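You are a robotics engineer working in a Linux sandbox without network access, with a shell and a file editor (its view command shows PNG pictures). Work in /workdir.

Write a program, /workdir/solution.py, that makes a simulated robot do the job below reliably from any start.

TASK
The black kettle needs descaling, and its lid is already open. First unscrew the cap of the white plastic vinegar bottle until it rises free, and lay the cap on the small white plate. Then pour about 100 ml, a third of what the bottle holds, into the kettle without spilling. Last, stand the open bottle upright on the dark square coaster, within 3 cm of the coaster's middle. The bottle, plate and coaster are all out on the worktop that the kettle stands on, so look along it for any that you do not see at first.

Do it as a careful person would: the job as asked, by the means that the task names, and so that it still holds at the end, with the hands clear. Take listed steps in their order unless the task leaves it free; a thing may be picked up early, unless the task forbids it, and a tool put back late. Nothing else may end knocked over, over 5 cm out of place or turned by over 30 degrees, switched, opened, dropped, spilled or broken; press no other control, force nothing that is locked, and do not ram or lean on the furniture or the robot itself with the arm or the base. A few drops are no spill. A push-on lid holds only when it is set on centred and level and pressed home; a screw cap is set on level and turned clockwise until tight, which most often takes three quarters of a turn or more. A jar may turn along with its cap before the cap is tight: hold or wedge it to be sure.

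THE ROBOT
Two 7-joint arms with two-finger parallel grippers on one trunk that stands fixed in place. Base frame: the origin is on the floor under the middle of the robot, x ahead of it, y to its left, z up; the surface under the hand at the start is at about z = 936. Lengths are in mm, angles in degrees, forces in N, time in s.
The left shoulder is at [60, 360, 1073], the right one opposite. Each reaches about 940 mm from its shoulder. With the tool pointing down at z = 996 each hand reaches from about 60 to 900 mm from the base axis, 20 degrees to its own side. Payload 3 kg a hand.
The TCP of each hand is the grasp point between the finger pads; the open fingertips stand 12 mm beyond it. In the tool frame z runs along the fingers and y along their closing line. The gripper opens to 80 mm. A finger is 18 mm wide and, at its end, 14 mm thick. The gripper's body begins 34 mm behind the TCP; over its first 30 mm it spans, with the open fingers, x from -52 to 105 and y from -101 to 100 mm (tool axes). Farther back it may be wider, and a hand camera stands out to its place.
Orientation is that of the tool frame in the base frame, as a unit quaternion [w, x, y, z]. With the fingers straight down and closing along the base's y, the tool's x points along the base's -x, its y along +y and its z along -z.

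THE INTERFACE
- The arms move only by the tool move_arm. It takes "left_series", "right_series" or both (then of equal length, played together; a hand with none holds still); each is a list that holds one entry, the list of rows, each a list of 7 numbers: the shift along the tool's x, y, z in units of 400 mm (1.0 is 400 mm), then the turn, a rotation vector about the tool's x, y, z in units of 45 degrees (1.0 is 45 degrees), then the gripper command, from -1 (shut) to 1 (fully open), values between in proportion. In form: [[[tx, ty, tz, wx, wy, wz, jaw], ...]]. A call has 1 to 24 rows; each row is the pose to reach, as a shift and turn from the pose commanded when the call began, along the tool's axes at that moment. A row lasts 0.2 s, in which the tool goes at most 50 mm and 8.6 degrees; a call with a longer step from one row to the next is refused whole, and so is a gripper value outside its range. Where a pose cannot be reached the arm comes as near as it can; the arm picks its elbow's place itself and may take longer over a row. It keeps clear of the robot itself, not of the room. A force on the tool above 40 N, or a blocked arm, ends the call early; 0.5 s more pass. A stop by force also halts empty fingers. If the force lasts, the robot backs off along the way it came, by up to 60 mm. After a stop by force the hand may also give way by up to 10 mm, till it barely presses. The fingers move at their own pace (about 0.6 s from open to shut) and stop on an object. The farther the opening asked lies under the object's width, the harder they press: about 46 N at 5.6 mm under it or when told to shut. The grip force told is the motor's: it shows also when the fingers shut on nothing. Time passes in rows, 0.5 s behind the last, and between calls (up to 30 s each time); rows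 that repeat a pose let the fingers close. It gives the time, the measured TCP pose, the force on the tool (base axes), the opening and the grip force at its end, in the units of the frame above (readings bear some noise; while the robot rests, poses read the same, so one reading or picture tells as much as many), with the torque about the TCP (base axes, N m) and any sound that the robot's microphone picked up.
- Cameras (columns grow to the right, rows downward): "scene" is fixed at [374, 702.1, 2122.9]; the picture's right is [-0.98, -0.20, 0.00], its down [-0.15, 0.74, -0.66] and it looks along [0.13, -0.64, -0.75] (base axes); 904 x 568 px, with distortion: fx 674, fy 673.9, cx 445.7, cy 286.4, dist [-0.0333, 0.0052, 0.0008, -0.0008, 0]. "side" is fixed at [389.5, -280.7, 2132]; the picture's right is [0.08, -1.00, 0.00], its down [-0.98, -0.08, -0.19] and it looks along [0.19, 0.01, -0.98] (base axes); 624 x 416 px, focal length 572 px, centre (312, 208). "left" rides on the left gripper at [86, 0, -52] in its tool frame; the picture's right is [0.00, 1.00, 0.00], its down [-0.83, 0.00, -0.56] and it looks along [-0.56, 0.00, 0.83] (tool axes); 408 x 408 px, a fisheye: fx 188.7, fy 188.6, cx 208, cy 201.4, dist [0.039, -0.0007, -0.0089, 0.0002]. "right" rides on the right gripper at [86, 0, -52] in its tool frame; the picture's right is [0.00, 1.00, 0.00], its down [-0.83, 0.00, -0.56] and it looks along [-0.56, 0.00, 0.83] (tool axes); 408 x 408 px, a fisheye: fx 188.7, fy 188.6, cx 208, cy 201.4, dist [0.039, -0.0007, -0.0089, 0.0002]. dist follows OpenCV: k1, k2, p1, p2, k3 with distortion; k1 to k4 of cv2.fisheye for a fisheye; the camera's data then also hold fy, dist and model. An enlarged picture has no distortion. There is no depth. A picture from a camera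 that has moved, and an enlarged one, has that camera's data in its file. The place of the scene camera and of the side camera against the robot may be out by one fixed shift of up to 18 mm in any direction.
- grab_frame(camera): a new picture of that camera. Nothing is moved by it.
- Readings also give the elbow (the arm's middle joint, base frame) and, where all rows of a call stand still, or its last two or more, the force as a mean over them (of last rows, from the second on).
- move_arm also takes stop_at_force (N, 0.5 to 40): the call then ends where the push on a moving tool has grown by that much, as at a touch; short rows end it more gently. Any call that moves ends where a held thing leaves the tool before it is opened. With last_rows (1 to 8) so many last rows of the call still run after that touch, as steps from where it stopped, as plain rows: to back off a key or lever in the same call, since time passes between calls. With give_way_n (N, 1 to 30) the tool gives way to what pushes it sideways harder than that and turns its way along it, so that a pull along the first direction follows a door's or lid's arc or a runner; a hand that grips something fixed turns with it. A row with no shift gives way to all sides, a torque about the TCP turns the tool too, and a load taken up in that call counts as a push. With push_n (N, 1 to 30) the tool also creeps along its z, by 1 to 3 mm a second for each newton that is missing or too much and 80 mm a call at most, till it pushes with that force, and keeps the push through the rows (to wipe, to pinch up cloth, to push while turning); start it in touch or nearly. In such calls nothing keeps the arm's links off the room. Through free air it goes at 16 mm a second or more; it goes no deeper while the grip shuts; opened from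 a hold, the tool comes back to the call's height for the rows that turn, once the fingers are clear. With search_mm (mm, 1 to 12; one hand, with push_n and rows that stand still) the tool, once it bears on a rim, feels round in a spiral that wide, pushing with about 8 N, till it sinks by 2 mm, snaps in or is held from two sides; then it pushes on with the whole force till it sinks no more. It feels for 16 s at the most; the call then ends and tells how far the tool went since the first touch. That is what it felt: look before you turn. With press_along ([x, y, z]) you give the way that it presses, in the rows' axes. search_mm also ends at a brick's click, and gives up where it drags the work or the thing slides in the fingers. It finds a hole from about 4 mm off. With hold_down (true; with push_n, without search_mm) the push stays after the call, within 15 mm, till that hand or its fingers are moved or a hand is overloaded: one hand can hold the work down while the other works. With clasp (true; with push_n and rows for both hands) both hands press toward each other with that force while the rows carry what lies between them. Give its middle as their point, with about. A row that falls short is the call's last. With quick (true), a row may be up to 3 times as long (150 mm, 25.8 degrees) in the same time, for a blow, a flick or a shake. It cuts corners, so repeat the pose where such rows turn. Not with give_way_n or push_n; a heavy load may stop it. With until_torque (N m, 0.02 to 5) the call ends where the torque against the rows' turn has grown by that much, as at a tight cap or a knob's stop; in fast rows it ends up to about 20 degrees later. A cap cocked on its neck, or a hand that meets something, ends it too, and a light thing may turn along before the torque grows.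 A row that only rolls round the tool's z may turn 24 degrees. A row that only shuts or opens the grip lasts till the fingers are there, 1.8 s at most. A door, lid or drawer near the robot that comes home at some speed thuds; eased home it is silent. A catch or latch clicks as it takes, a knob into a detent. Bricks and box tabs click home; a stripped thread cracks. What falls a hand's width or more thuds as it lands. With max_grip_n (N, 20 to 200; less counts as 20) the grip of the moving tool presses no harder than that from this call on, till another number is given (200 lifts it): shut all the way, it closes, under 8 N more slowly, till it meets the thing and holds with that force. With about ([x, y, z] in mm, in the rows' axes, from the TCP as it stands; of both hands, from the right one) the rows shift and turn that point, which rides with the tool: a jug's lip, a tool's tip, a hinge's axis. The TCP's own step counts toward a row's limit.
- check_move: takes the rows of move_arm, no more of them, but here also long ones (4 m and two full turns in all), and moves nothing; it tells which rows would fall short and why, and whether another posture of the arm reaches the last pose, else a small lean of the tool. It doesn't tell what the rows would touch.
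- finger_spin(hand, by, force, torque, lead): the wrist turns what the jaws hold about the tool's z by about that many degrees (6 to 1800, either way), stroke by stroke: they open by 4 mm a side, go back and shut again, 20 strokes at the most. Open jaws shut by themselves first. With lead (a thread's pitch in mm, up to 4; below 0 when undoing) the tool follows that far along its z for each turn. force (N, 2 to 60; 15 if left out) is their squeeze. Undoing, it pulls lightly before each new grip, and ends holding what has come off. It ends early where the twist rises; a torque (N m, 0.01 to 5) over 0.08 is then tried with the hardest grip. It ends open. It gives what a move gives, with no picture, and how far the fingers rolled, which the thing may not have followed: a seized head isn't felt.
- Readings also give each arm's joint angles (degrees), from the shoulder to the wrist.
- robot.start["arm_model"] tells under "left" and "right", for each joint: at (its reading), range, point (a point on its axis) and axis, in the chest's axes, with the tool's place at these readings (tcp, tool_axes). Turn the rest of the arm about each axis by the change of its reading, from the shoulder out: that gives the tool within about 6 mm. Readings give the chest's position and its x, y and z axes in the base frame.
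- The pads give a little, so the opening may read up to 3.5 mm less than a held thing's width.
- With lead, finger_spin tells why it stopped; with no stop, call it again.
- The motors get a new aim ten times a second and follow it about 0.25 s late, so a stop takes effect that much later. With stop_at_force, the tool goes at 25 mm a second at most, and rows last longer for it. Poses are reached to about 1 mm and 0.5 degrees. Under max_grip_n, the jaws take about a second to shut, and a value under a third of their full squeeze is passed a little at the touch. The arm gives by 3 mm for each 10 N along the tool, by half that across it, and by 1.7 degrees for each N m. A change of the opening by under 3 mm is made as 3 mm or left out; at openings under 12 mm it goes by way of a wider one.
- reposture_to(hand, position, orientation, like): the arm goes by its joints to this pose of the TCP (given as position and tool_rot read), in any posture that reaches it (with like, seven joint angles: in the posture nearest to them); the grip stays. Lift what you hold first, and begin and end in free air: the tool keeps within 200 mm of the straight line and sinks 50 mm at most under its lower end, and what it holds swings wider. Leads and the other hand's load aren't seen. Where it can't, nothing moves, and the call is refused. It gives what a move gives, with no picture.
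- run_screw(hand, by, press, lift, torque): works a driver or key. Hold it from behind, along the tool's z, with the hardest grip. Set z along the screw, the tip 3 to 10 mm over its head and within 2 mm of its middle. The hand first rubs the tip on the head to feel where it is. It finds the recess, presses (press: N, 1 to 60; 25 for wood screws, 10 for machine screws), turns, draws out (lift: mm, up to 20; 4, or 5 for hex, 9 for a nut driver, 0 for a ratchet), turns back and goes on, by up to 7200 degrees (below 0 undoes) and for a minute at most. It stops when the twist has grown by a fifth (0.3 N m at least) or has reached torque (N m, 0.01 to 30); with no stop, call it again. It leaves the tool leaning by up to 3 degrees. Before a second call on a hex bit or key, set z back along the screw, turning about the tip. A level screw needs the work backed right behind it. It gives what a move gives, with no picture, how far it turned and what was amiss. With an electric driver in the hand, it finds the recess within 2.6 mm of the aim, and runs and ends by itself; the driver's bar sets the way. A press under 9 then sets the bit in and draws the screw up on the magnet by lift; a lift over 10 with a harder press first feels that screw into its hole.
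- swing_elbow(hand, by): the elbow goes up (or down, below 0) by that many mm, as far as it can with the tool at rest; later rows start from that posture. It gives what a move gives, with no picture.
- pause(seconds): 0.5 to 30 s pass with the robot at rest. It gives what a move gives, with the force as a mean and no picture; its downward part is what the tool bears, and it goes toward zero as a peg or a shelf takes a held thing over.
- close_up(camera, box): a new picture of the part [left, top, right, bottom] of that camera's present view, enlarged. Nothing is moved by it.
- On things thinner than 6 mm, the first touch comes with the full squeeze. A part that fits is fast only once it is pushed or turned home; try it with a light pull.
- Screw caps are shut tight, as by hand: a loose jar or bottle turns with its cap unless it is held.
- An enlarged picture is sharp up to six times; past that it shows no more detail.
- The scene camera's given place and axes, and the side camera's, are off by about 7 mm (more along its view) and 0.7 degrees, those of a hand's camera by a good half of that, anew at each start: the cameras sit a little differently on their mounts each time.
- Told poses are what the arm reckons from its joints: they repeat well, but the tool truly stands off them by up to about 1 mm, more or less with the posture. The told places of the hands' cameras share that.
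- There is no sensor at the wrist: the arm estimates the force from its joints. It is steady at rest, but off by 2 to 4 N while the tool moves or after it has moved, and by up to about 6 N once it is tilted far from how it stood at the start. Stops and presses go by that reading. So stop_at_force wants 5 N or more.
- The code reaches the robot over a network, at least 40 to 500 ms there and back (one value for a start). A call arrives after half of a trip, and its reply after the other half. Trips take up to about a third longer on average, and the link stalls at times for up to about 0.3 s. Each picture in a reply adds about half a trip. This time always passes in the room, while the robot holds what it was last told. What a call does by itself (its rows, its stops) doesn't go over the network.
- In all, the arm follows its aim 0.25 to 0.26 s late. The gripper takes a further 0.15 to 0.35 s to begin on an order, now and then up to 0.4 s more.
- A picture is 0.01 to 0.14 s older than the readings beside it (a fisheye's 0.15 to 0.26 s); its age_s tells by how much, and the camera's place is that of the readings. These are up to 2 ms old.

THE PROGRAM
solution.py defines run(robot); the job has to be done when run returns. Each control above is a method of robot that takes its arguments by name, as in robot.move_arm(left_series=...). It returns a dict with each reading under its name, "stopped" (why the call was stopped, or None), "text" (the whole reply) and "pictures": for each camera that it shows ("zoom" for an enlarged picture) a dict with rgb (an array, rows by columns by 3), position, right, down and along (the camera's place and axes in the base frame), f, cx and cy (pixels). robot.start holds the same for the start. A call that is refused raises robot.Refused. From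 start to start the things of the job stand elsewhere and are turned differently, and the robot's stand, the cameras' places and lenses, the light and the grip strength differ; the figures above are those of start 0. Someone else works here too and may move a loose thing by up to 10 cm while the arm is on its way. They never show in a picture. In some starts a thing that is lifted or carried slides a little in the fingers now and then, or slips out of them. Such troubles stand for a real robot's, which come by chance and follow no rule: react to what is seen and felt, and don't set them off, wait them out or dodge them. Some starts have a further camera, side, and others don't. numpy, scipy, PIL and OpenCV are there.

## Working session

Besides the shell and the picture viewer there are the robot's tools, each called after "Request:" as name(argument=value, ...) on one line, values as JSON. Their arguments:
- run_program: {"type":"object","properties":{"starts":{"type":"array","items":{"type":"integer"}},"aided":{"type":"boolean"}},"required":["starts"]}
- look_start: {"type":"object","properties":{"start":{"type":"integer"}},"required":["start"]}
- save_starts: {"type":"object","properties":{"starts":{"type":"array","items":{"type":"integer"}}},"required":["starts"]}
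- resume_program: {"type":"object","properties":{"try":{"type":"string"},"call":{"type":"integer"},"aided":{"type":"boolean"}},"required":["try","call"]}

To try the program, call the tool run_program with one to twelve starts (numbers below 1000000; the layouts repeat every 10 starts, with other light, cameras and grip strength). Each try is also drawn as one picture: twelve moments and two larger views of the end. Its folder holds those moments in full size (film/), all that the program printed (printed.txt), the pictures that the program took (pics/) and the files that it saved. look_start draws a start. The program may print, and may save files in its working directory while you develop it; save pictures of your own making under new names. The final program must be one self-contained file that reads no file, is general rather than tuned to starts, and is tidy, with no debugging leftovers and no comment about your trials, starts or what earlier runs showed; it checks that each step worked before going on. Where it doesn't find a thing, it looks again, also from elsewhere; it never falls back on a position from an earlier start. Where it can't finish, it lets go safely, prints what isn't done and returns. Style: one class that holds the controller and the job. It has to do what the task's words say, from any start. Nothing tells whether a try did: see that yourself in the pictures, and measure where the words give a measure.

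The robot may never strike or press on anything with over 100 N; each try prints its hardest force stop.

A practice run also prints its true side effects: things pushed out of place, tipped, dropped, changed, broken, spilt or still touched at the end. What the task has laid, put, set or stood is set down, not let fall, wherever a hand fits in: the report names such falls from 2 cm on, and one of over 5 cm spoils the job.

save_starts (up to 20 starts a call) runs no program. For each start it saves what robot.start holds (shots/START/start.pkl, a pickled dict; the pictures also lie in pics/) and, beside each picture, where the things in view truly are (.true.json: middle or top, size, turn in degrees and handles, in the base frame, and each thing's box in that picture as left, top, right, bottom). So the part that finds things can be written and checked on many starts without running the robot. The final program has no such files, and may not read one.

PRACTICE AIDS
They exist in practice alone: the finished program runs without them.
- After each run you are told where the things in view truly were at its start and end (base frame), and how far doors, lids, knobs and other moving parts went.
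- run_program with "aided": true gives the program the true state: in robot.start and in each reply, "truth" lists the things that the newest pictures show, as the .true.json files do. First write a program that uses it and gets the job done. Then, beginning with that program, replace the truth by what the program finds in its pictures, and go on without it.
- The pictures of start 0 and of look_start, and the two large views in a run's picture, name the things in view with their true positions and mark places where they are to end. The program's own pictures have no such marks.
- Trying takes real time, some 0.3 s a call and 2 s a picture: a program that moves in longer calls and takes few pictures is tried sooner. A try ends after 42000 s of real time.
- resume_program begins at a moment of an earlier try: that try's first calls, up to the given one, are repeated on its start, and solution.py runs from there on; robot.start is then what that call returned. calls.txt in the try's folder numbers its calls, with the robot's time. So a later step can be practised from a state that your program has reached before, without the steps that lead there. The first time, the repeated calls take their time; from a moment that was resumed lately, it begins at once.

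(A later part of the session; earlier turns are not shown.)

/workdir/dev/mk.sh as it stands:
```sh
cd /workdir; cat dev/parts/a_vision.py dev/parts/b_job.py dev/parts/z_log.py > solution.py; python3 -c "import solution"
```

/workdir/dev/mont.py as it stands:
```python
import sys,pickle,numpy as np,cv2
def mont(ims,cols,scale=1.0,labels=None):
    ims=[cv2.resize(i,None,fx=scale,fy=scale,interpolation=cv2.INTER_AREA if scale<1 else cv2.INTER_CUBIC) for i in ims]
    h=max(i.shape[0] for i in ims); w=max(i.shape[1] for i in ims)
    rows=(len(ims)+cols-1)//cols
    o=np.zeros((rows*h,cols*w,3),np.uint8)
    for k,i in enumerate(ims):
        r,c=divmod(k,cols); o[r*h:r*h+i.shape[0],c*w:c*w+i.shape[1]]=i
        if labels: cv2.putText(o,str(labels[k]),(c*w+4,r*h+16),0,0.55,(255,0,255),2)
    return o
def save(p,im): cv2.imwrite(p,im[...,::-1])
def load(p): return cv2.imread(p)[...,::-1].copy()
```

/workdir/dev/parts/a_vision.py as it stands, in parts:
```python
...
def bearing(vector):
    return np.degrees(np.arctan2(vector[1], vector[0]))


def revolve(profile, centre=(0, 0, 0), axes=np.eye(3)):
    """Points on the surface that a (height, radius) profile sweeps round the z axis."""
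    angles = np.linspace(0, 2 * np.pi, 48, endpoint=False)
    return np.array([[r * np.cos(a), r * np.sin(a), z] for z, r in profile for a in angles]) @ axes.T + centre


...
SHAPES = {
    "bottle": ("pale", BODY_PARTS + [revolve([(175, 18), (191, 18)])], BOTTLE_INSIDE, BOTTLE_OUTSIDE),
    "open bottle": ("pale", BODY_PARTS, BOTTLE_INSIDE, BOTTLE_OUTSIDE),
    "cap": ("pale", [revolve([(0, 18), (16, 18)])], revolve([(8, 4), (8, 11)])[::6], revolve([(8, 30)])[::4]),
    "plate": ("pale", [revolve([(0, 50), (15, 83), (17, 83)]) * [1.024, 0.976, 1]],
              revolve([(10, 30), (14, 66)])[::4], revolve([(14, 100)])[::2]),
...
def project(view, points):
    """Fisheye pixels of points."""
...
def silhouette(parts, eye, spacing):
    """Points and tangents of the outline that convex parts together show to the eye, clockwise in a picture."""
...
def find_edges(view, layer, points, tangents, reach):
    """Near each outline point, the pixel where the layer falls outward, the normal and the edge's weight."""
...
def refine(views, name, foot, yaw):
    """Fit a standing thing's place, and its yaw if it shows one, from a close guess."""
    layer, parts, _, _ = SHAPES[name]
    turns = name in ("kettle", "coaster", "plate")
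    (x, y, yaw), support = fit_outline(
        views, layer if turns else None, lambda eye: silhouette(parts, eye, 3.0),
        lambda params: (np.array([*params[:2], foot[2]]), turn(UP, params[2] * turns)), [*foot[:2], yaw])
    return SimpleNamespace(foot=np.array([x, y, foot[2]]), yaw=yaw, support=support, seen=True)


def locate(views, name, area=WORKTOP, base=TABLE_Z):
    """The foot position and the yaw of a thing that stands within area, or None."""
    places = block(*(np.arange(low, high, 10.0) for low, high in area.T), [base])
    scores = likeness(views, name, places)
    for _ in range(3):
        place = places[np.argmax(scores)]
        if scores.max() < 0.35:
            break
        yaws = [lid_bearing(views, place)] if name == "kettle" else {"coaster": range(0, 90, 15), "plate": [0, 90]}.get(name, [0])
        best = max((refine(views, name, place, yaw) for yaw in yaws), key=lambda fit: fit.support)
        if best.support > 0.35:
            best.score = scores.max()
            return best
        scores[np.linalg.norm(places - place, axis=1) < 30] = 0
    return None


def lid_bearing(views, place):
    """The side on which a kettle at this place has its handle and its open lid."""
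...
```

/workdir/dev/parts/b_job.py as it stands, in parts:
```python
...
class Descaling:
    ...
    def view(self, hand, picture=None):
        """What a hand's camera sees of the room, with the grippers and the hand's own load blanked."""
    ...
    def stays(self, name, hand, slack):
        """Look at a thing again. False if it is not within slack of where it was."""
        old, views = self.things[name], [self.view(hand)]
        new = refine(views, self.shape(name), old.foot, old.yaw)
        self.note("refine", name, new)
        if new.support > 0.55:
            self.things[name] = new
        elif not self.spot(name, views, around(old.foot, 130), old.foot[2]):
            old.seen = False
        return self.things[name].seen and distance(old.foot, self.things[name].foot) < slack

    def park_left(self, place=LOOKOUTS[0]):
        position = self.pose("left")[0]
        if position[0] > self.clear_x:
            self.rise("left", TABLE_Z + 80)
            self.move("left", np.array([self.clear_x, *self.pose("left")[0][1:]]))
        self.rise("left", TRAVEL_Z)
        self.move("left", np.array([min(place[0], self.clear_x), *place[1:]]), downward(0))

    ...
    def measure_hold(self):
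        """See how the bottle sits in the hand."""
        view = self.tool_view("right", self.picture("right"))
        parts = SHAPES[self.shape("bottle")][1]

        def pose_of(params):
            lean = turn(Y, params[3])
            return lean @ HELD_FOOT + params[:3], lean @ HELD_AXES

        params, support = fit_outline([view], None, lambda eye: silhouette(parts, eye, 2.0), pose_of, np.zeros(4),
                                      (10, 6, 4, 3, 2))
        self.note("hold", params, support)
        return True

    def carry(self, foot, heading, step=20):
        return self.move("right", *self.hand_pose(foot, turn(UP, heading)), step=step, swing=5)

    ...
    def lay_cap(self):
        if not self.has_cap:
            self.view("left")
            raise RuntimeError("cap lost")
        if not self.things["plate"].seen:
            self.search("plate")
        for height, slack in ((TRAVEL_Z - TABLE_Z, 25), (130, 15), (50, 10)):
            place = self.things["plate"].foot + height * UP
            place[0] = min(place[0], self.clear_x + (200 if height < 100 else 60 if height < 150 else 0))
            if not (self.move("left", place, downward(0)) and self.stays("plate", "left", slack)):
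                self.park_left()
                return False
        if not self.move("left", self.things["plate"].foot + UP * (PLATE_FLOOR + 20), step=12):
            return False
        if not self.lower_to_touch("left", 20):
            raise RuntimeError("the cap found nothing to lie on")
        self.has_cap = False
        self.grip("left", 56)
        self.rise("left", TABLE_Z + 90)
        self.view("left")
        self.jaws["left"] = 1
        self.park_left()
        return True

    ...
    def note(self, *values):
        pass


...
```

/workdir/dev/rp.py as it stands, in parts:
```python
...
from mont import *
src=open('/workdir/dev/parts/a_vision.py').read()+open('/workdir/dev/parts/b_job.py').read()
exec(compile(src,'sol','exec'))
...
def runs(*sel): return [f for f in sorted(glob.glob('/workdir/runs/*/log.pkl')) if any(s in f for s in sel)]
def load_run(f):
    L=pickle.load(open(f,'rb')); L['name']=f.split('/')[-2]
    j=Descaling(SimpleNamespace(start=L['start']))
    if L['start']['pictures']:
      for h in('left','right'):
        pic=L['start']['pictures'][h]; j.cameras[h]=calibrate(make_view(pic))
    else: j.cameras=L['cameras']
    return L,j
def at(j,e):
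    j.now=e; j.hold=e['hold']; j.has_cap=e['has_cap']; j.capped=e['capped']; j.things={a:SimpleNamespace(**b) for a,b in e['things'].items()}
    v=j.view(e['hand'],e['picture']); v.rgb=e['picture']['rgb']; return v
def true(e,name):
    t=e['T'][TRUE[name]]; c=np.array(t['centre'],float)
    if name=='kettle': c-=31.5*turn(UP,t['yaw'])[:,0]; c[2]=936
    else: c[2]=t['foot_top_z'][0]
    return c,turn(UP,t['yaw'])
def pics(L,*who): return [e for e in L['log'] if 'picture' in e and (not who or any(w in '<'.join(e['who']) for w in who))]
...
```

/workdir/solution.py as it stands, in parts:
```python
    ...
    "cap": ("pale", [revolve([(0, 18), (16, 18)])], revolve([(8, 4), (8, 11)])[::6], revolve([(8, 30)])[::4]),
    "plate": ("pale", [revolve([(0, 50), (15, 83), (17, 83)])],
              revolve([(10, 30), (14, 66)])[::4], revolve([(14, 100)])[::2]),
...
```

```bash
cd /workdir/dev; python3 - <<'E'
p='parts/a_vision.py'; s=open(p).read()
s=s.replace('[revolve([(0, 50), (15, 83), (17, 83)]) * [1.024, 0.976, 1]]','[revolve([(0, 50), (15, 83), (17, 83)])]')
s=s.replace('''    turns = name in ("kettle", "coaster", "plate")''','''    turns = name in ("kettle", "coaster")''').replace('layer if turns else None','layer if turns or name == "plate" else None')
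s=s.replace('''[lid_bearing(views, place)] if name == "kettle" else {"coaster": range(0, 90, 15), "plate": [0, 90]}.get(name, [0])''','''range(0, 90, 15) if name == "coaster" else [lid_bearing(views, place) if name == "kettle" else 0]''')
open(p,'w').write(s)
E
cat > t9.py <<'E'
from rp import *
for f in runs('009'):
  L,j=load_run(f)
  for e in pics(L,'lay_cap'):
    if e['left_position'][2]>1100: continue
    v=at(j,e); p,R=true(e,'plate'); P,T=silhouette([q+p for q in SHAPES['plate'][1]],v.eye,1.0)
    ed,n,w,seen=find_edges(v,'pale',P,T,8); P=P[seen]
    rad=(P-p)*[1,1,0]; r=np.linalg.norm(rad,axis=1); u=project(v,P); g=((project(v,P+rad/r[:,None]*.1)-u)*n).sum(1)/.1
    dr=((ed-u)*n).sum(1)/g; a=(np.degrees(np.arctan2(rad[:,1],rad[:,0]))-bearing(R[:,0]))%360
    print(e['n'],round(bearing(R[:,0])),np.array([np.median((r+dr)[m]) if (m:=(w>.5)&(a//30==k)).any() else 0 for k in range(12)]))
E
python3 t9.py
```

```text
30 -121 [83.3 83.4 83.9 84.3 83.3 84.  83.9 84.  83.5 83.8 83.6 83.3]
32 -121 [83.9 84.7 85.3  0.   0.   0.  85.6 84.3 83.5 83.7 83.7 83.5]
40 -121 [83.  83.1 83.9 84.5 84.6 84.6 84.5 84.2 83.7 83.7 83.6 83. ]
42 -121 [83.5 84.2 84.5  0.   0.   0.  84.9 83.6 83.1 83.6 83.7 83.4]
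47 -121 [83.  83.5 84.3 85.6 85.8 85.2 85.  84.3 83.7 83.6 83.3 82.9]
30 -180 [84.2 83.9 83.5 83.5 84.  84.1 84.3 84.2 83.4 83.7 84.4 84.4]
38 -180 [84.5 83.6 83.1 82.9 83.5 83.8 83.8 84.2 83.6 84.1 84.7 84.6]
46 -180 [84.6 84.3 83.9 83.7 84.2 84.4 84.3 84.2 83.3 83.5 84.3 84.6]
54 -180 [84.6 83.9 83.5 83.1 83.6 83.7 84.  84.1 83.4 83.9 84.7 84.7]
56 -180 [84.1 83.1 83.3 83.6 83.9  0.   0.  85.2 84.7 84.  84.1 84.3]
61 -180 [84.2 83.6 82.9 82.9 83.2 84.1 84.5 84.7 84.1 84.2 84.5 84.5]
```

```bash
cd /workdir/dev; python3 - <<'E'
p='parts/a_vision.py'; s=open(p).read()
s=s.replace('(15, 83), (17, 83)','(15, 84), (17, 84)')
open(p,'w').write(s)
p='parts/b_job.py'; s=open(p).read()
s=s.replace('''        self.note("hold", params, support)
        return True
''','''        self.note("hold", params, support)
        if support > 0.6:
            self.hold = pose_of(params)
        return True
''')
s=s.replace("new.support > 0.55","new.support > 0.45")
s=s.replace('''        if not self.has_cap:
            self.view("left")
''','''        if not self.has_cap:
            self.view("left")
            self.view("right")
            self.park_left()
            self.view("left")
''')
open(p,'w').write(s)
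E
sh mk.sh
```

```text
(no output)
```

Request:
run_program(starts=[22,23,24,25,26,27,28,29], aided=true)

```text
start 22: the program ran to its end; ended at 125 s after 62 calls; force stops 0; side effects: none; picture: runs/010_start22/film.png
truly, at the start (base frame, mm): white vinegar bottle middle [468.0, -205.0, 1030.0], turned -3.0 degrees; used plate middle [432.0, 157.0, 944.0], turned -180.0 degrees; electric kettle middle [837.0, -520.0, 1050.0], turned -105.0 degrees; slate coaster middle [523.0, -11.0, 939.0], turned -138.0 degrees; lid middle [468.0, -205.0, 1119.0], turned -3.0 degrees
truly, at the end (base frame, mm): white vinegar bottle middle [521.0, -10.0, 1036.0], turned 23.0 degrees; used plate middle [432.0, 157.0, 944.0], turned -180.0 degrees; electric kettle middle [837.0, -520.0, 1050.0], turned -105.0 degrees; slate coaster middle [523.0, -11.0, 939.0], turned -138.0 degrees; lid middle [435.0, 157.0, 952.0], turned -105.0 degrees; dryer water tank middle [504.0, -88.0, 774.0], turned -90.0 degrees
truly, parts that move: tumble dryer programme dial turns from 0 (shut) to 300 (open) degrees: -0 at the start, -0 to -0 on the way, -0 at the end; washing machine start button slides from 0 (shut) to 2 (open) mm: -0 at the start, -0 to -0 on the way, -0 at the end; washing machine power button slides from 0 (shut) to 2 (open) mm: -0 at the start, -0 to -0 on the way, -0 at the end; kettle switch turns from 0 (shut) to 14 (open) degrees: 0 at the start, 0 to 0 on the way, 0 at the end; washing machine programme dial turns from 0 (shut) to 315 (open) degrees: -0 at the start, -0 to -0 on the way, -0 at the end; washing machine soap drawer slides from 0 (shut) to 190 (open) mm: 0 at the start, 0 to 0 on the way, 0 at the end; kettle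 lid turns from 0 (shut) to 82 (open) degrees: 82 at the start, 82 to 82 on the way, 82 at the end
Done.

start 23: the program ran to its end; ended at 30 s after 19 calls; force stops 1, the hardest at 43 N; side effects: white vinegar is still touched; picture: runs/010_start23/film.png
truly, at the start (base frame, mm): white vinegar bottle middle [479.0, -286.0, 1030.0], turned 24.0 degrees; used plate middle [422.0, 109.0, 944.0], turned -72.0 degrees; electric kettle middle [787.0, -570.0, 1050.0], turned -105.0 degrees; slate coaster middle [520.0, -119.0, 939.0], turned 45.0 degrees; lid middle [479.0, -286.0, 1119.0], turned 24.0 degrees
truly, at the end (base frame, mm): white vinegar bottle middle [431.0, -209.0, 1030.0], turned 28.0 degrees; used plate middle [422.0, 109.0, 944.0], turned -72.0 degrees; electric kettle middle [787.0, -570.0, 1050.0], turned -105.0 degrees; slate coaster middle [520.0, -119.0, 939.0], turned 45.0 degrees; lid middle [431.0, -209.0, 1120.0], turned 28.0 degrees; dryer water tank middle [454.0, -138.0, 774.0], turned -90.0 degrees; tumble dryer programme dial middle [274.0, -329.0, 778.0], turned to -0.0 degrees (shut 0.0, open 300.0); kettle switch middle [687.0, -569.0, 974.0], turned to 0.0 degrees (shut 0.0, open 14.0)
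truly, parts that move: tumble dryer programme dial turns from 0 (shut) to 300 (open) degrees: -0 at the start, -0 to -0 on the way, -0 at the end; washing machine start button slides from 0 (shut) to 2 (open) mm: -0 at the start, -0 to -0 on the way, -0 at the end; kettle switch turns from 0 (shut) to 14 (open) degrees: 0 at the start, 0 to 0 on the way, 0 at the end
Stopped: the right hand did not get where it should (stopped in row 5 (right hand): the force on the tool passed its limit at 43 N (the readings are from after the stop); the commanded pose is now the measured one). Not done: unscrewing the cap, laying the cap on the plate, pouring the vinegar into the kettle, standing the bottle on the coaster.

start 24: the program ran to its end; ended at 114 s after 62 calls; force stops 0; side effects: none; picture: runs/010_start24/film.png
truly, at the start (base frame, mm): white vinegar bottle middle [598.0, -104.0, 1030.0], turned 147.0 degrees; used plate middle [522.0, 200.0, 944.0], turned -14.0 degrees; electric kettle middle [887.0, -471.0, 1050.0], turned -105.0 degrees; slate coaster middle [702.0, 19.0, 939.0], turned 14.0 degrees; lid middle [598.0, -104.0, 1119.0], turned 147.0 degrees
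truly, at the end (base frame, mm): white vinegar bottle middle [705.0, 15.0, 1036.0], turned 166.0 degrees; used plate middle [522.0, 200.0, 944.0], turned -14.0 degrees; electric kettle middle [887.0, -471.0, 1050.0], turned -105.0 degrees; slate coaster middle [702.0, 19.0, 939.0], turned 14.0 degrees; lid middle [522.0, 199.0, 952.0], turned 26.0 degrees; dryer water tank middle [554.0, -38.0, 774.0], turned -90.0 degrees
truly, parts that move: tumble dryer programme dial turns from 0 (shut) to 300 (open) degrees: -0 at the start, -0 to -0 on the way, -0 at the end; washing machine start button slides from 0 (shut) to 2 (open) mm: -0 at the start, -0 to -0 on the way, -0 at the end; washing machine power button slides from 0 (shut) to 2 (open) mm: -0 at the start, -0 to -0 on the way, -0 at the end; kettle switch turns from 0 (shut) to 14 (open) degrees: 0 at the start, 0 to 0 on the way, 0 at the end; washing machine programme dial turns from 0 (shut) to 315 (open) degrees: -0 at the start, -0 to -0 on the way, -0 at the end; washing machine soap drawer slides from 0 (shut) to 190 (open) mm: 0 at the start, 0 to 0 on the way, 0 at the end; kettle lid turns from 0 (shut) to 82 (open) degrees: 82 at the start, 82 to 82 on the way, 82 at the end
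Done.

start 25: the program ran to its end; ended at 136 s after 62 calls; force stops 0; side effects: none; picture: runs/010_start25/film.png
truly, at the start (base frame, mm): white vinegar bottle middle [807.0, -103.0, 1030.0], turned 166.0 degrees; used plate middle [613.0, 160.0, 944.0], turned 11.0 degrees; electric kettle middle [887.0, -470.0, 1050.0], turned -105.0 degrees; slate coaster middle [826.0, 100.0, 939.0], turned -39.0 degrees
truly, at the end (base frame, mm): white vinegar bottle middle [830.0, 102.0, 1036.0], turned -151.0 degrees; used plate middle [613.0, 160.0, 944.0], turned 11.0 degrees; electric kettle middle [887.0, -470.0, 1050.0], turned -105.0 degrees; slate coaster middle [826.0, 100.0, 939.0], turned -39.0 degrees; lid middle [614.0, 160.0, 952.0], turned 43.0 degrees
truly, parts that move: kettle switch turns from 0 (shut) to 14 (open) degrees: 0 at the start, 0 to 0 on the way, 0 at the end; tumble dryer programme dial turns from 0 (shut) to 300 (open) degrees: -0 at the start, -0 to -0 on the way, -0 at the end; kettle lid turns from 0 (shut) to 82 (open) degrees: 82 at the start, 82 to 82 on the way, 82 at the end; washing machine start button slides from 0 (shut) to 2 (open) mm: -0 at the start, -0 to -0 on the way, -0 at the end; washing machine power button slides from 0 (shut) to 2 (open) mm: -0 at the start, -0 to -0 on the way, -0 at the end; washing machine programme dial turns from 0 (shut) to 315 (open) degrees: -0 at the start, -0 to -0 on the way, -0 at the end
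Done.

start 26: the program ran to its end; ended at 125 s after 62 calls; force stops 0; side effects: none; picture: runs/010_start26/film.png
truly, at the start (base frame, mm): white vinegar bottle middle [591.0, -279.0, 1030.0], turned -79.0 degrees; used plate middle [489.0, 74.0, 944.0], turned 71.0 degrees; electric kettle middle [787.0, -571.0, 1050.0], turned -105.0 degrees; slate coaster middle [540.0, -130.0, 939.0], turned 83.0 degrees; lid middle [591.0, -279.0, 1119.0], turned -79.0 degrees
truly, at the end (base frame, mm): white vinegar bottle middle [546.0, -132.0, 1036.0], turned -55.0 degrees; used plate middle [489.0, 74.0, 944.0], turned 71.0 degrees; electric kettle middle [787.0, -571.0, 1050.0], turned -105.0 degrees; slate coaster middle [540.0, -130.0, 939.0], turned 83.0 degrees; lid middle [489.0, 74.0, 952.0], turned 3.0 degrees; dryer water tank middle [454.0, -138.0, 774.0], turned -90.0 degrees
truly, parts that move: kettle switch turns from 0 (shut) to 14 (open) degrees: 0 at the start, 0 to 0 on the way, 0 at the end; tumble dryer programme dial turns from 0 (shut) to 300 (open) degrees: -0 at the start, -0 to -0 on the way, -0 at the end; washing machine start button slides from 0 (shut) to 2 (open) mm: -0 at the start, -0 to -0 on the way, -0 at the end; kettle lid turns from 0 (shut) to 82 (open) degrees: 82 at the start, 82 to 82 on the way, 82 at the end; washing machine power button slides from 0 (shut) to 2 (open) mm: -0 at the start, -0 to -0 on the way, -0 at the end; washing machine programme dial turns from 0 (shut) to 315 (open) degrees: -0 at the start, -0 to -0 on the way, -0 at the end
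Done.

start 27: the program ran to its end; ended at 123 s after 62 calls; force stops 0; side effects: none; picture: runs/010_start27/film.png
truly, at the start (base frame, mm): white vinegar bottle middle [666.0, -124.0, 1030.0], turned -60.0 degrees; used plate middle [426.0, 154.0, 944.0], turned -83.0 degrees; electric kettle middle [787.0, -470.0, 1050.0], turned -105.0 degrees; slate coaster middle [615.0, 31.0, 939.0], turned -100.0 degrees
truly, at the end (base frame, mm): white vinegar bottle middle [606.0, 31.0, 1036.0], turned -48.0 degrees; used plate middle [426.0, 151.0, 944.0], turned -83.0 degrees; electric kettle middle [787.0, -470.0, 1050.0], turned -105.0 degrees; slate coaster middle [615.0, 31.0, 939.0], turned -100.0 degrees; lid middle [425.0, 152.0, 952.0], turned 173.0 degrees; dryer water tank middle [454.0, -38.0, 774.0], turned -90.0 degrees
truly, parts that move: kettle lid turns from 0 (shut) to 82 (open) degrees: 82 at the start, 82 to 82 on the way, 82 at the end; kettle switch turns from 0 (shut) to 14 (open) degrees: 0 at the start, 0 to 0 on the way, 0 at the end; tumble dryer programme dial turns from 0 (shut) to 300 (open) degrees: -0 at the start, -0 to -0 on the way, -0 at the end; washing machine start button slides from 0 (shut) to 2 (open) mm: -0 at the start, -0 to -0 on the way, -0 at the end; washing machine power button slides from 0 (shut) to 2 (open) mm: -0 at the start, -0 to -0 on the way, -0 at the end; washing machine programme dial turns from 0 (shut) to 315 (open) degrees: -0 at the start, -0 to -0 on the way, -0 at the end
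Done.

start 28: the program ran to its end; ended at 113 s after 62 calls; force stops 0; side effects: none; picture: runs/010_start28/film.png
truly, at the start (base frame, mm): white vinegar bottle middle [637.0, -186.0, 1030.0], turned -51.0 degrees; used plate middle [494.0, 188.0, 944.0], turned -64.0 degrees; electric kettle middle [887.0, -470.0, 1050.0], turned -105.0 degrees; slate coaster middle [648.0, -30.0, 939.0], turned 53.0 degrees; lid middle [637.0, -186.0, 1119.0], turned -51.0 degrees
truly, at the end (base frame, mm): white vinegar bottle middle [649.0, -33.0, 1036.0], turned -35.0 degrees; used plate middle [494.0, 190.0, 944.0], turned -64.0 degrees; electric kettle middle [887.0, -470.0, 1050.0], turned -105.0 degrees; slate coaster middle [648.0, -30.0, 939.0], turned 53.0 degrees; lid middle [494.0, 189.0, 952.0], turned -161.0 degrees; dryer water tank middle [554.0, -38.0, 774.0], turned -90.0 degrees
truly, parts that move: tumble dryer programme dial turns from 0 (shut) to 300 (open) degrees: -0 at the start, -0 to -0 on the way, -0 at the end; kettle switch turns from 0 (shut) to 14 (open) degrees: 0 at the start, 0 to 0 on the way, 0 at the end; washing machine start button slides from 0 (shut) to 2 (open) mm: -0 at the start, -0 to -0 on the way, -0 at the end; kettle lid turns from 0 (shut) to 82 (open) degrees: 82 at the start, 82 to 82 on the way, 82 at the end; washing machine power button slides from 0 (shut) to 2 (open) mm: -0 at the start, -0 to -0 on the way, -0 at the end; washing machine programme dial turns from 0 (shut) to 315 (open) degrees: -0 at the start, -0 to -0 on the way, -0 at the end; washing machine soap drawer slides from 0 (shut) to 190 (open) mm: 0 at the start, 0 to 0 on the way, 0 at the end
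Done.

start 29: the program ran to its end; ended at 126 s after 62 calls; force stops 0; side effects: none; picture: runs/010_start29/film.png
truly, at the start (base frame, mm): white vinegar bottle middle [720.0, -210.0, 1030.0], turned -18.0 degrees; used plate middle [534.0, 85.0, 944.0], turned -66.0 degrees; electric kettle middle [837.0, -471.0, 1050.0], turned -105.0 degrees; slate coaster middle [735.0, 35.0, 939.0], turned -143.0 degrees; lid middle [720.0, -210.0, 1119.0], turned -18.0 degrees
truly, at the end (base frame, mm): white vinegar bottle middle [734.0, 32.0, 1036.0], turned -7.0 degrees; used plate middle [534.0, 85.0, 944.0], turned -66.0 degrees; electric kettle middle [837.0, -471.0, 1050.0], turned -105.0 degrees; slate coaster middle [735.0, 35.0, 939.0], turned -143.0 degrees; lid middle [534.0, 85.0, 952.0], turned -131.0 degrees
truly, parts that move: kettle lid turns from 0 (shut) to 82 (open) degrees: 82 at the start, 82 to 82 on the way, 82 at the end; kettle switch turns from 0 (shut) to 14 (open) degrees: 0 at the start, 0 to 0 on the way, 0 at the end; tumble dryer programme dial turns from 0 (shut) to 300 (open) degrees: -0 at the start, -0 to -0 on the way, -0 at the end; washing machine start button slides from 0 (shut) to 2 (open) mm: -0 at the start, -0 to -0 on the way, -0 at the end; washing machine power button slides from 0 (shut) to 2 (open) mm: -0 at the start, -0 to -0 on the way, -0 at the end
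Done.
```

```bash
cd /workdir; for r in runs/010_*; do echo == $r; grep -E "MOVED|NOT F|STOP" $r/log.txt | grep -v -E "changed by as much|come off its" | cut -c1-260; done
```

```text
== runs/010_start22
== runs/010_start23
19 29.4 move<carry<set_down<unscrew r [ 427.1 -204.3 1025.2] F[1.5 3.  1.2] w67.5/34 B [4.6 0.3 6.2] t0/2 STOP stopped in row 5 (right hand): the force on the tool passed its limit at 43 N (the readings are from after the stop); the commanded pose is now the m
== runs/010_start24
== runs/010_start25
== runs/010_start26
     spot kettle NOT FOUND
== runs/010_start27
     spot bottle NOT FOUND
35 75.9 grip<lay_cap l [427.2 153.9 956.6] F[-2.4 -2.9  4.4] w55.9/0 MOVED plate [426.0, 154.0, 944.0]->[426.0, 151.0, 944.0] tilt 0 B [21.3  0.   5.1] t0/3  
57 116.8 grip<release_bottle<stand_on_coaster r [ 601.7   31.3 1026.2] F[ 2.8  2.5 -0.3] w80.0/0 MOVED bottle [612.0, 31.0, 1037.0]->[606.0, 31.0, 1036.0] tilt 0  
== runs/010_start28
== runs/010_start29
```

```bash
cd /workdir; sed -n '18,40p' runs/010_start23/log.txt | cut -c1-200; echo; grep -E " B \[|hold |refine|spot" runs/010_start27/log.txt | sed -E 's/STOP.{30}.*/STOP/' | cut -c1-170 | sed -n '9,100p'
```

```text
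      refine bottle [ 479.  -284.6  936. ] 0 0.65 err [-0.   1.4]
11 17.4 move<close_in<take_bottle<unscrew r [ 452.5 -242.1 1007.6] F[1.  4.6 1.1] w80.0/0  
12 17.4 view<stays<close_in<take_bottle<unscrew r [ 452.5 -242.1 1007.6] F[1.  4.6 1.1] w80.0/0  
      refine bottle [ 478.5 -284.5  936. ] 0 0.75 err [-0.5  1.5]
13 19.8 move<close_in<take_bottle<unscrew r [ 476.3 -280.3 1007.5] F[1.1 3.4 0.1] w80.0/0  
14 21.7 grip<take_bottle<unscrew r [ 475.8 -280.2 1007.7] F[0.5 3.1 0.8] w68.8/38  
15 21.7 measure_hold<take_bottle<unscrew r [ 475.8 -280.2 1007.7] F[0.5 3.1 0.8] w68.8/38 B [22.3  0.4  6.6] t0/0  
      hold [ 0.   0.6  1.  -1. ] 0.81
16 24.6 move<carry<set_down<unscrew r [ 475.1 -279.2 1033.5] F[ 1.8  2.6 -0.7] w68.5/38 B [-3.6  0.1  5.5] t0/1  
17 26.9 move<carry<set_down<unscrew r [ 426.2 -205.2 1033.9] F[ 2.8 -0.6  3. ] w68.5/38 B [-4.   0.4  6. ] t0/1  
18 26.9 measure_hold<set_down<unscrew r [ 426.2 -205.2 1033.9] F[ 2.8 -0.6  3. ] w68.5/38 B [-4.   1.1  5.4] t0/1  
      hold [ 7.8 -0.4  3.8 -1.3] 0.29
19 29.4 move<carry<set_down<unscrew r [ 427.1 -204.3 1025.2] F[1.5 3.  1.2] w67.5/34 B [4.6 0.3 6.2] t0/2 STOP stopped in row 5 (right hand): the force on the tool passed its limit at 43 N (the readin

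      refine bottle [ 665.1 -123.3  936. ] 0 0.83 err [-0.9  0.7]
15 21.5 measure_hold<take_bottle<unscrew r [ 660.2 -121.4 1008.2] F[1.9 2.6 0.1] w68.2/40 B [21.8  0.1  6.4] t0/0  
      hold [ 0.  -0.3  4.5  2.5] 0.63
16 23.6 move<carry<set_down<unscrew r [ 664.  -123.2 1034. ] F[ 3.4  2.8 -4.7] w68.2/40 B [21.3 -0.2  6.7] t2/2  
17 27.0 move<carry<set_down<unscrew r [ 466.8 -163.4 1033. ] F[ 5.1  2.6 -2.7] w68.2/40 B [21.3  0.   5.9] t3/3  
18 27.0 measure_hold<set_down<unscrew r [ 466.8 -163.4 1033. ] F[ 5.1  2.6 -2.7] w68.2/40 B [21.3  0.   5.9] t3/3  
      hold [ 0.  -0.2  4.9  2.9] 0.64
19 28.9 move<carry<set_down<unscrew r [ 466.9 -163.8 1013.7] F[ 2.6  1.5 -2.1] w68.2/40 B [21.6 -0.9  6.3] t3/3  
20 30.5 lower_to_touch<set_down<unscrew r [ 467.  -164.  1009.9] F[ 2.8  0.6 -2.6] w68.2/40 B [21.4 -0.2  6.8] t3/3 STOP
21 34.3 move<unscrew l [ 474.4 -170.3 1198.5] F[-0.4 -1.1  0.9] w80.0/0 B [21.6 -0.2  6.8] t3/3  
22 34.3 view<stays<unscrew l [ 474.4 -170.3 1198.5] F[-0.4 -1.1  0.9] w80.0/0 B [21.6 -0.2  6.8] t3/3  
      refine bottle [ 476.1 -172.9  936. ] 0 0.38 err [ 3.1 -3.9]
     spot bottle NOT FOUND
23 36.9 move<unscrew l [ 475.2 -171.4 1124.9] F[ 1.6 -2.  -1.4] w56.0/0 B [21.6 -0.2  6.8] t3/3  
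24 59.5 unscrew l [ 473.5 -166.8 1133.1] F[-0.2 -3.  -2.9] w34.8/41 B [21.3  0.   5.1] t1/3 STOP
25 61.1 move<unscrew l [ 473.6 -166.8 1148.4] F[ 0.3 -2.1 -2.5] w34.8/41 B [21.3  0.   5.1] t1/3 C [ 2.8 -0.3  4.4] t1  
26 62.8 move<rise<unscrew l [ 473.4 -166.4 1200.1] F[ 2.1 -2.1 -2.3] w34.8/41 B [21.3  0.1  5.2] t0/3 C [ 2.2 -0.   4.1] t1  
27 65.9 move<lay_cap l [ 428.   153.  1200.1] F[ 1.5 -1.3  0.1] w34.8/41 B [21.3  0.1  5.3] t0/3 C [2.  0.  4.1] t1  
28 65.9 view<stays<lay_cap l [ 428.   153.  1200.1] F[ 1.5 -1.3  0.1] w34.8/41 B [21.3  0.1  5.3] t0/3 C [2.  0.  4.1] t1  
      refine plate [427.4 153.5 936. ] 0 0.72 err [ 1.4 -0.5]
29 68.2 move<lay_cap l [ 428.2  153.9 1065.6] F[ 1.2 -2.6  0.1] w34.8/40 B [21.3  0.   5.1] t0/3 C [2.2 0.1 4.6] t1  
30 68.2 view<stays<lay_cap l [ 428.2  153.9 1065.6] F[ 1.2 -2.6  0.1] w34.8/40 B [21.3  0.   5.1] t0/3 C [2.2 0.1 3.6] t1  
      refine plate [427.2 153.4 936. ] 0 0.82 err [ 1.2 -0.6]
31 70.3 move<lay_cap l [426.8 154.  986.1] F[ 2.1 -2.9 -0.8] w34.8/41 B [21.2 -0.   5.2] t0/3 C [ 2.8 -0.   4.1] t1  
32 70.3 view<stays<lay_cap l [426.8 154.  986.1] F[ 2.1 -2.9 -0.8] w34.8/41 B [21.2 -0.   5.2] t0/3 C [ 1.8 -0.   4.1] t1  
      refine plate [426.7 153.7 936. ] 0 0.78 err [ 0.7 -0.3]
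33 72.3 move<lay_cap l [427.5 153.5 964.6] F[ 1.4 -2.3  0.9] w34.8/41 B [21.3 -0.   5.2] t0/3 C [ 2.5 -0.5  4.6] t1  
34 74.3 lower_to_touch<lay_cap l [427.7 153.  956.6] F[ 0.2 -3.1  0.2] w34.8/41 B [21.3  0.   5.1] t0/3 C [ 2.7 -0.   4.6] t1 STOP
35 75.9 grip<lay_cap l [427.2 153.9 956.6] F[-2.4 -2.9  4.4] w55.9/0 MOVED plate [426.0, 154.0, 944.0]->[426.0, 151.0, 944.0] tilt 0 B [21.3  0.   5.1] t0/3  
36 77.6 move<rise<lay_cap l [ 427.6  153.8 1026.3] F[ 1.6 -2.1 -1. ] w55.9/0 B [21.3  0.1  5.3] t0/3  
37 77.6 view<lay_cap l [ 427.6  153.8 1026.3] F[ 1.6 -2.1 -1. ] w55.9/0 B [21.3  0.1  5.3] t0/3  
38 80.5 move<rise<park_left<lay_cap l [ 427.2  153.7 1199.6] F[ 0.9 -2.  -1.1] w79.8/0 B [21.3  0.   5.1] t0/3  
39 82.6 move<park_left<lay_cap l [ 380.4  249.9 1329.1] F[ 2.2 -2.3 -0.1] w79.8/0 B [21.4  0.1  5.2] t0/3  
40 84.3 move<carry<pour r [ 467.6 -164.2 1033.6] F[ 6.   2.7 -3.5] w68.2/40 B [21.7 -0.7  5.5] t0/3  
41 88.3 move<carry<pour r [ 556.9 -360.4 1182.9] F[ 1.4  2.6 -1.9] w67.5/36 B [21.5 -0.3  7.1] t1/3  
42 88.3 measure_hold<pour r [ 556.9 -360.4 1182.9] F[ 1.4  2.6 -1.9] w67.5/36 B [21.5 -0.3  7.1] t1/3  
      hold [-0.8 -0.6  3.5  1.8] 0.82
43 88.3 view<stays<pour r [ 556.9 -360.4 1182.9] F[ 1.4  2.6 -1.9] w67.5/36 B [21.5 -0.3  7.1] t1/3  
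      refine kettle [ 790.5 -436.8  936. ] -103 0.51 err [-4.7  2.7]
44 91.5 move<pour r [ 578.9 -390.4 1181.8] F[ 1.6  0.9 -1.2] w67.1/35 B [21.5 -0.4  9. ] t1/2  
45 96.6 pour r [ 654.4 -400.5 1171. ] F[1.3 1.7 0.4] w67.1/35 B [16.2 -0.1 10. ] t64/64  
46 96.6 measure_hold<pour r [ 654.4 -400.5 1171. ] F[1.3 1.7 0.4] w67.1/35 B [16.2 -0.1 10. ] t64/64  
      hold [-5.2 -0.2 12.2  3.6] 0.61
47 102.1 pour r [ 580.5 -382.2 1188.9] F[ 1.9  0.5 -0.3] w67.1/35 B [11.7  0.2 10.2] t4/4  
48 102.1 measure_hold<pour r [ 580.5 -382.2 1188.9] F[ 1.9  0.5 -0.3] w67.1/35 B [11.7  0.2 10.2] t4/4  
      hold [-4.2 -4.3  6.8  3.8] 0.51
49 102.1 view<stays<stand_on_coaster l [ 380.1  249.7 1329.5] F[ 2.9 -2.6  0.1] w79.8/0 B [12.7  0.2 10.1] t5/4  
      refine coaster [618.4  30.  936. ] 81 0.64 err [ 3.4 -1. ]
50 105.7 move<carry<stand_on_coaster r [ 539.  -303.8 1074.3] F[ 3.3  2.  -0.4] w67.1/35 B [12.3  0.2  9.7] t4/3  
51 109.0 move<carry<stand_on_coaster r [ 572.4  -96.1 1043.6] F[ 2.8  0.4 -3.2] w67.1/35 B [12.1  0.3 10.3] t4/4  
52 109.0 view<stays<stand_on_coaster l [ 380.2  249.9 1329.5] F[ 4.1 -3.   0.6] w79.8/0 B [12.1  0.3 10.3] t4/4  
      refine coaster [618.4  30.3 936. ] 80 0.61 err [ 3.4 -0.7]
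53 111.9 move<carry<set_down<stand_on_coaster r [ 602.1   30.6 1039.2] F[ 4.  1. -5.] w67.1/35 B [12.5 -0.2 10.1] t4/4  
54 111.9 measure_hold<set_down<stand_on_coaster r [ 602.1   30.6 1039.2] F[ 4.  1. -5.] w67.1/35 B [11.5 -0.2 10.2] t4/4  
      hold [ 4.3 -0.3  6.5 -4. ] 0.49
55 113.9 move<carry<set_down<stand_on_coaster r [ 602.1   31.3 1026.1] F[3.  1.5 0.6] w67.1/35 B [12.5 -0.3 10.2] t4/3  
56 115.2 lower_to_touch<set_down<stand_on_coaster r [ 601.7   31.3 1026. ] F[3.1 2.2 0. ] w67.1/36 B [11.5 -0.3  9.7] t4/3 STOP
```

```bash
cd /workdir; for r in runs/010_*; do echo $r $(grep -E "hold " $r/log.txt | tr -s ' ' | tr '\n' ' '); grep -E "refine" $r/log.txt | awk '{$1="";print}' | sed -E 's/\[[^]]*\] //; s/ +/ /g' | tr '\n' ';'; echo; done
```

```text
runs/010_start22 hold [-0.9 0.6 1.6 -0.9] 0.73 hold [-0.8 0.7 1.4 -1.2] 0.75 hold [-1.4 0.6 1.7 -0.3] 0.8 hold [-1.3 0.8 1.3 -0.9] 0.81 hold [-1.1 0.6 1.7 -0.6] 0.85 hold [-1.4 0.6 1.2 -1.1] 0.78
 kettle -105 0.56 err [1.3 2.4]; bottle 0 0.83 err [-0.3 1.7]; bottle 0 0.69 err [-0.4 1. ]; bottle 0 0.62 err [-0.7 0.3]; bottle 0 0.77 err [-0.7 0.6]; bottle 0 0.53 err [-0.7 0.8]; plate 0 0.65 err [-1.6 0.3]; plate 0 0.62 err [-0.6 0.3]; plate 0 0.58 err [0.7 0.5]; kettle -104 0.48 err [-3.7 3.8]; coaster 42 0.66 err [-3.1 1.5]; coaster 42 0.81 err [-3.2 0.7];
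runs/010_start23 hold [ 0. 0.6 1. -1. ] 0.81 hold [ 7.8 -0.4 3.8 -1.3] 0.29
 kettle -104 0.57 err [-0.7 5.1]; bottle 0 0.82 err [0.5 2.1]; bottle 0 0.73 err [0.2 1.7]; bottle 0 0.65 err [-0. 1.4]; bottle 0 0.75 err [-0.5 1.5];
runs/010_start24 hold [-1.1 -0.6 0.3 -0. ] 0.79 hold [-0.6 -0.6 0.6 0. ] 0.86 hold [-0.8 -0.7 0.4 0.5] 0.82 hold [-0.6 -0.6 0.3 0.2] 0.78 hold [-3.4 -0.7 -1. -0.1] 0.89 hold [-2.1 -0.8 -1.9 -1.2] 0.45
 kettle -103 0.57 err [-4.2 -2.6]; bottle 0 0.73 err [-1.2 -1.4]; bottle 0 0.7 err [-1.1 -0.3]; bottle 0 0.77 err [-0.5 -0.5]; bottle 0 0.8 err [-0.6 0.1]; bottle 0 0.52 err [-0.1 -1.9]; plate 0 0.91 err [0.9 1.8]; plate 0 0.82 err [ 0.3 -0.6]; plate 0 0.87 err [ 0.5 -0.7]; kettle -102 0.53 err [-9.9 3.9]; coaster 103 0.72 err [ 3.2 -1.3]; coaster 104 0.88 err [ 3.4 -3.3];
runs/010_start25 hold [-1.5 -0.8 3.2 0.5] 0.71 hold [-2.4 -0.5 1.7 -0.4] 0.79 hold [-1.7 -0.6 2.2 -0.4] 0.93 hold [-1.8 -0.5 1.9 -0.9] 0.76 hold [-2.7 -0.6 1.9 -0.2] 0.9 hold [-2. -0.6 1.6 -0.9] 0.91
 kettle -103 0.61 err [-4.8 -0.9]; bottle 0 0.73 err [-1.9 -0.6]; bottle 0 0.7 err [-1.3 -0.4]; bottle 0 0.59 err [-0.6 -0. ]; bottle 0 0.7 err [-0.7 0.5]; bottle 0 0.48 err [-0. -0.2]; plate 0 0.88 err [0.9 0.1]; plate 0 0.75 err [0.5 0. ]; plate 0 0.88 err [ 0. -0.2]; kettle -102 0.53 err [-10.5 2.7]; coaster 51 0.62 err [0.7 2.8]; coaster 50 0.76 err [2. 2.7];
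runs/010_start26 hold [-0.3 -0.6 3.2 0.5] 0.68 hold [ 0.2 -0.8 3.4 -0.2] 0.71 hold [-1.1 -0.7 2.1 -0.5] 0.79 hold [-0.9 -0.6 1.8 -1.1] 0.83 hold [-1. -0.8 2.9 -0.2] 0.89 hold [-0.9 -0.6 2.1 -1. ] 0.84
 kettle -104 0.52 err [-3.8 -0.4]; bottle 0 0.52 err [-1.4 -0.8]; bottle 0 0.5 err [-0.9 -0.2]; bottle 0 0.58 err [-0.5 0.1]; bottle 0 0.62 err [-0.4 1. ]; bottle 0 0.66 err [-0.9 -1.4]; plate 0 0.78 err [0.3 0.4]; plate 0 0.82 err [-0. -0.2]; plate 0 0.78 err [-0.2 -0.6]; kettle -104 0.44 err [-7.9 4.1]; coaster -7 0.55 err [4.7 0.6]; coaster -7 0.8 err [ 4.2 -1.3];
runs/010_start27 hold [ 0. -0.3 4.5 2.5] 0.63 hold [ 0. -0.2 4.9 2.9] 0.64 hold [-0.8 -0.6 3.5 1.8] 0.82 hold [-5.2 -0.2 12.2 3.6] 0.61 hold [-4.2 -4.3 6.8 3.8] 0.51 hold [ 4.3 -0.3 6.5 -4. ] 0.49
 kettle -104 0.56 err [0.2 0.3]; bottle 0 0.72 err [ 0.4 -0.2]; bottle 0 0.71 err [-0.3 -0.1]; bottle 0 0.81 err [-0.5 0.1]; bottle 0 0.83 err [-0.9 0.7]; bottle 0 0.38 err [ 3.1 -3.9]; plate 0 0.72 err [ 1.4 -0.5]; plate 0 0.82 err [ 1.2 -0.6]; plate 0 0.78 err [ 0.7 -0.3]; kettle -103 0.51 err [-4.7 2.7]; coaster 81 0.64 err [ 3.4 -1. ]; coaster 80 0.61 err [ 3.4 -0.7];
runs/010_start28 hold [-2.9 0. 0.7 0.1] 0.85 hold [-2.1 0. 0.9 0. ] 0.8 hold [-1.7 -0.2 1.2 -0.6] 0.92 hold [-1.8 -0.1 1.9 -0.1] 0.89 hold [-2. -0.2 1. -0.6] 0.91 hold [ 5. 0.1 3.1 -7.5] 0.35
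 kettle -104 0.59 err [-1.9 0.4]; bottle 0 0.67 err [-0.8 0.4]; bottle 0 0.82 err [-0.4 0.1]; bottle 0 0.71 err [0.1 0.3]; bottle 0 0.74 err [-0.3 0.5]; bottle 0 0.71 err [ 0.8 -2.2]; plate 0 0.82 err [ 0.1 -0.3]; plate 0 0.76 err [0.7 0. ]; plate 0 0.79 err [0.4 0.4]; kettle -103 0.59 err [-5.7 3.1]; coaster -36 0.69 err [ 2.6 -3.6]; coaster -37 0.8 err [ 2.1 -4.3];
runs/010_start29 hold [-0.2 0.1 1.4 -0.3] 0.86 hold [-10.6 0. 1.1 -2.3] 0.74 hold [ 3.2 -0.8 2.1 -5.7] 0.47 hold [-0.4 0.2 3.1 -8.8] 0.34 hold [-3.5 -2. 2.4 1.6] 0.33 hold [-4.7 2.1 5.9 6.1] 0.22
 kettle -104 0.58 err [-0.2 0.8]; bottle 0 0.76 err [ 0.2 -0.3]; bottle 0 0.71 err [-0.7 -0.1]; bottle 0 0.62 err [-0.5 -0.2]; bottle 0 0.74 err [-0.9 0.1]; bottle 0 0.65 err [-0.7 -0.4]; plate 0 0.89 err [ 0.4 -0.7]; plate 0 0.76 err [ 0.1 -0.4]; plate 0 0.81 err [ 0.1 -0.5]; kettle -103 0.57 err [-4.5 5.2]; coaster 37 0.66 err [ 1.4 -2.6]; coaster 38 0.76 err [ 0.8 -3.5];
```

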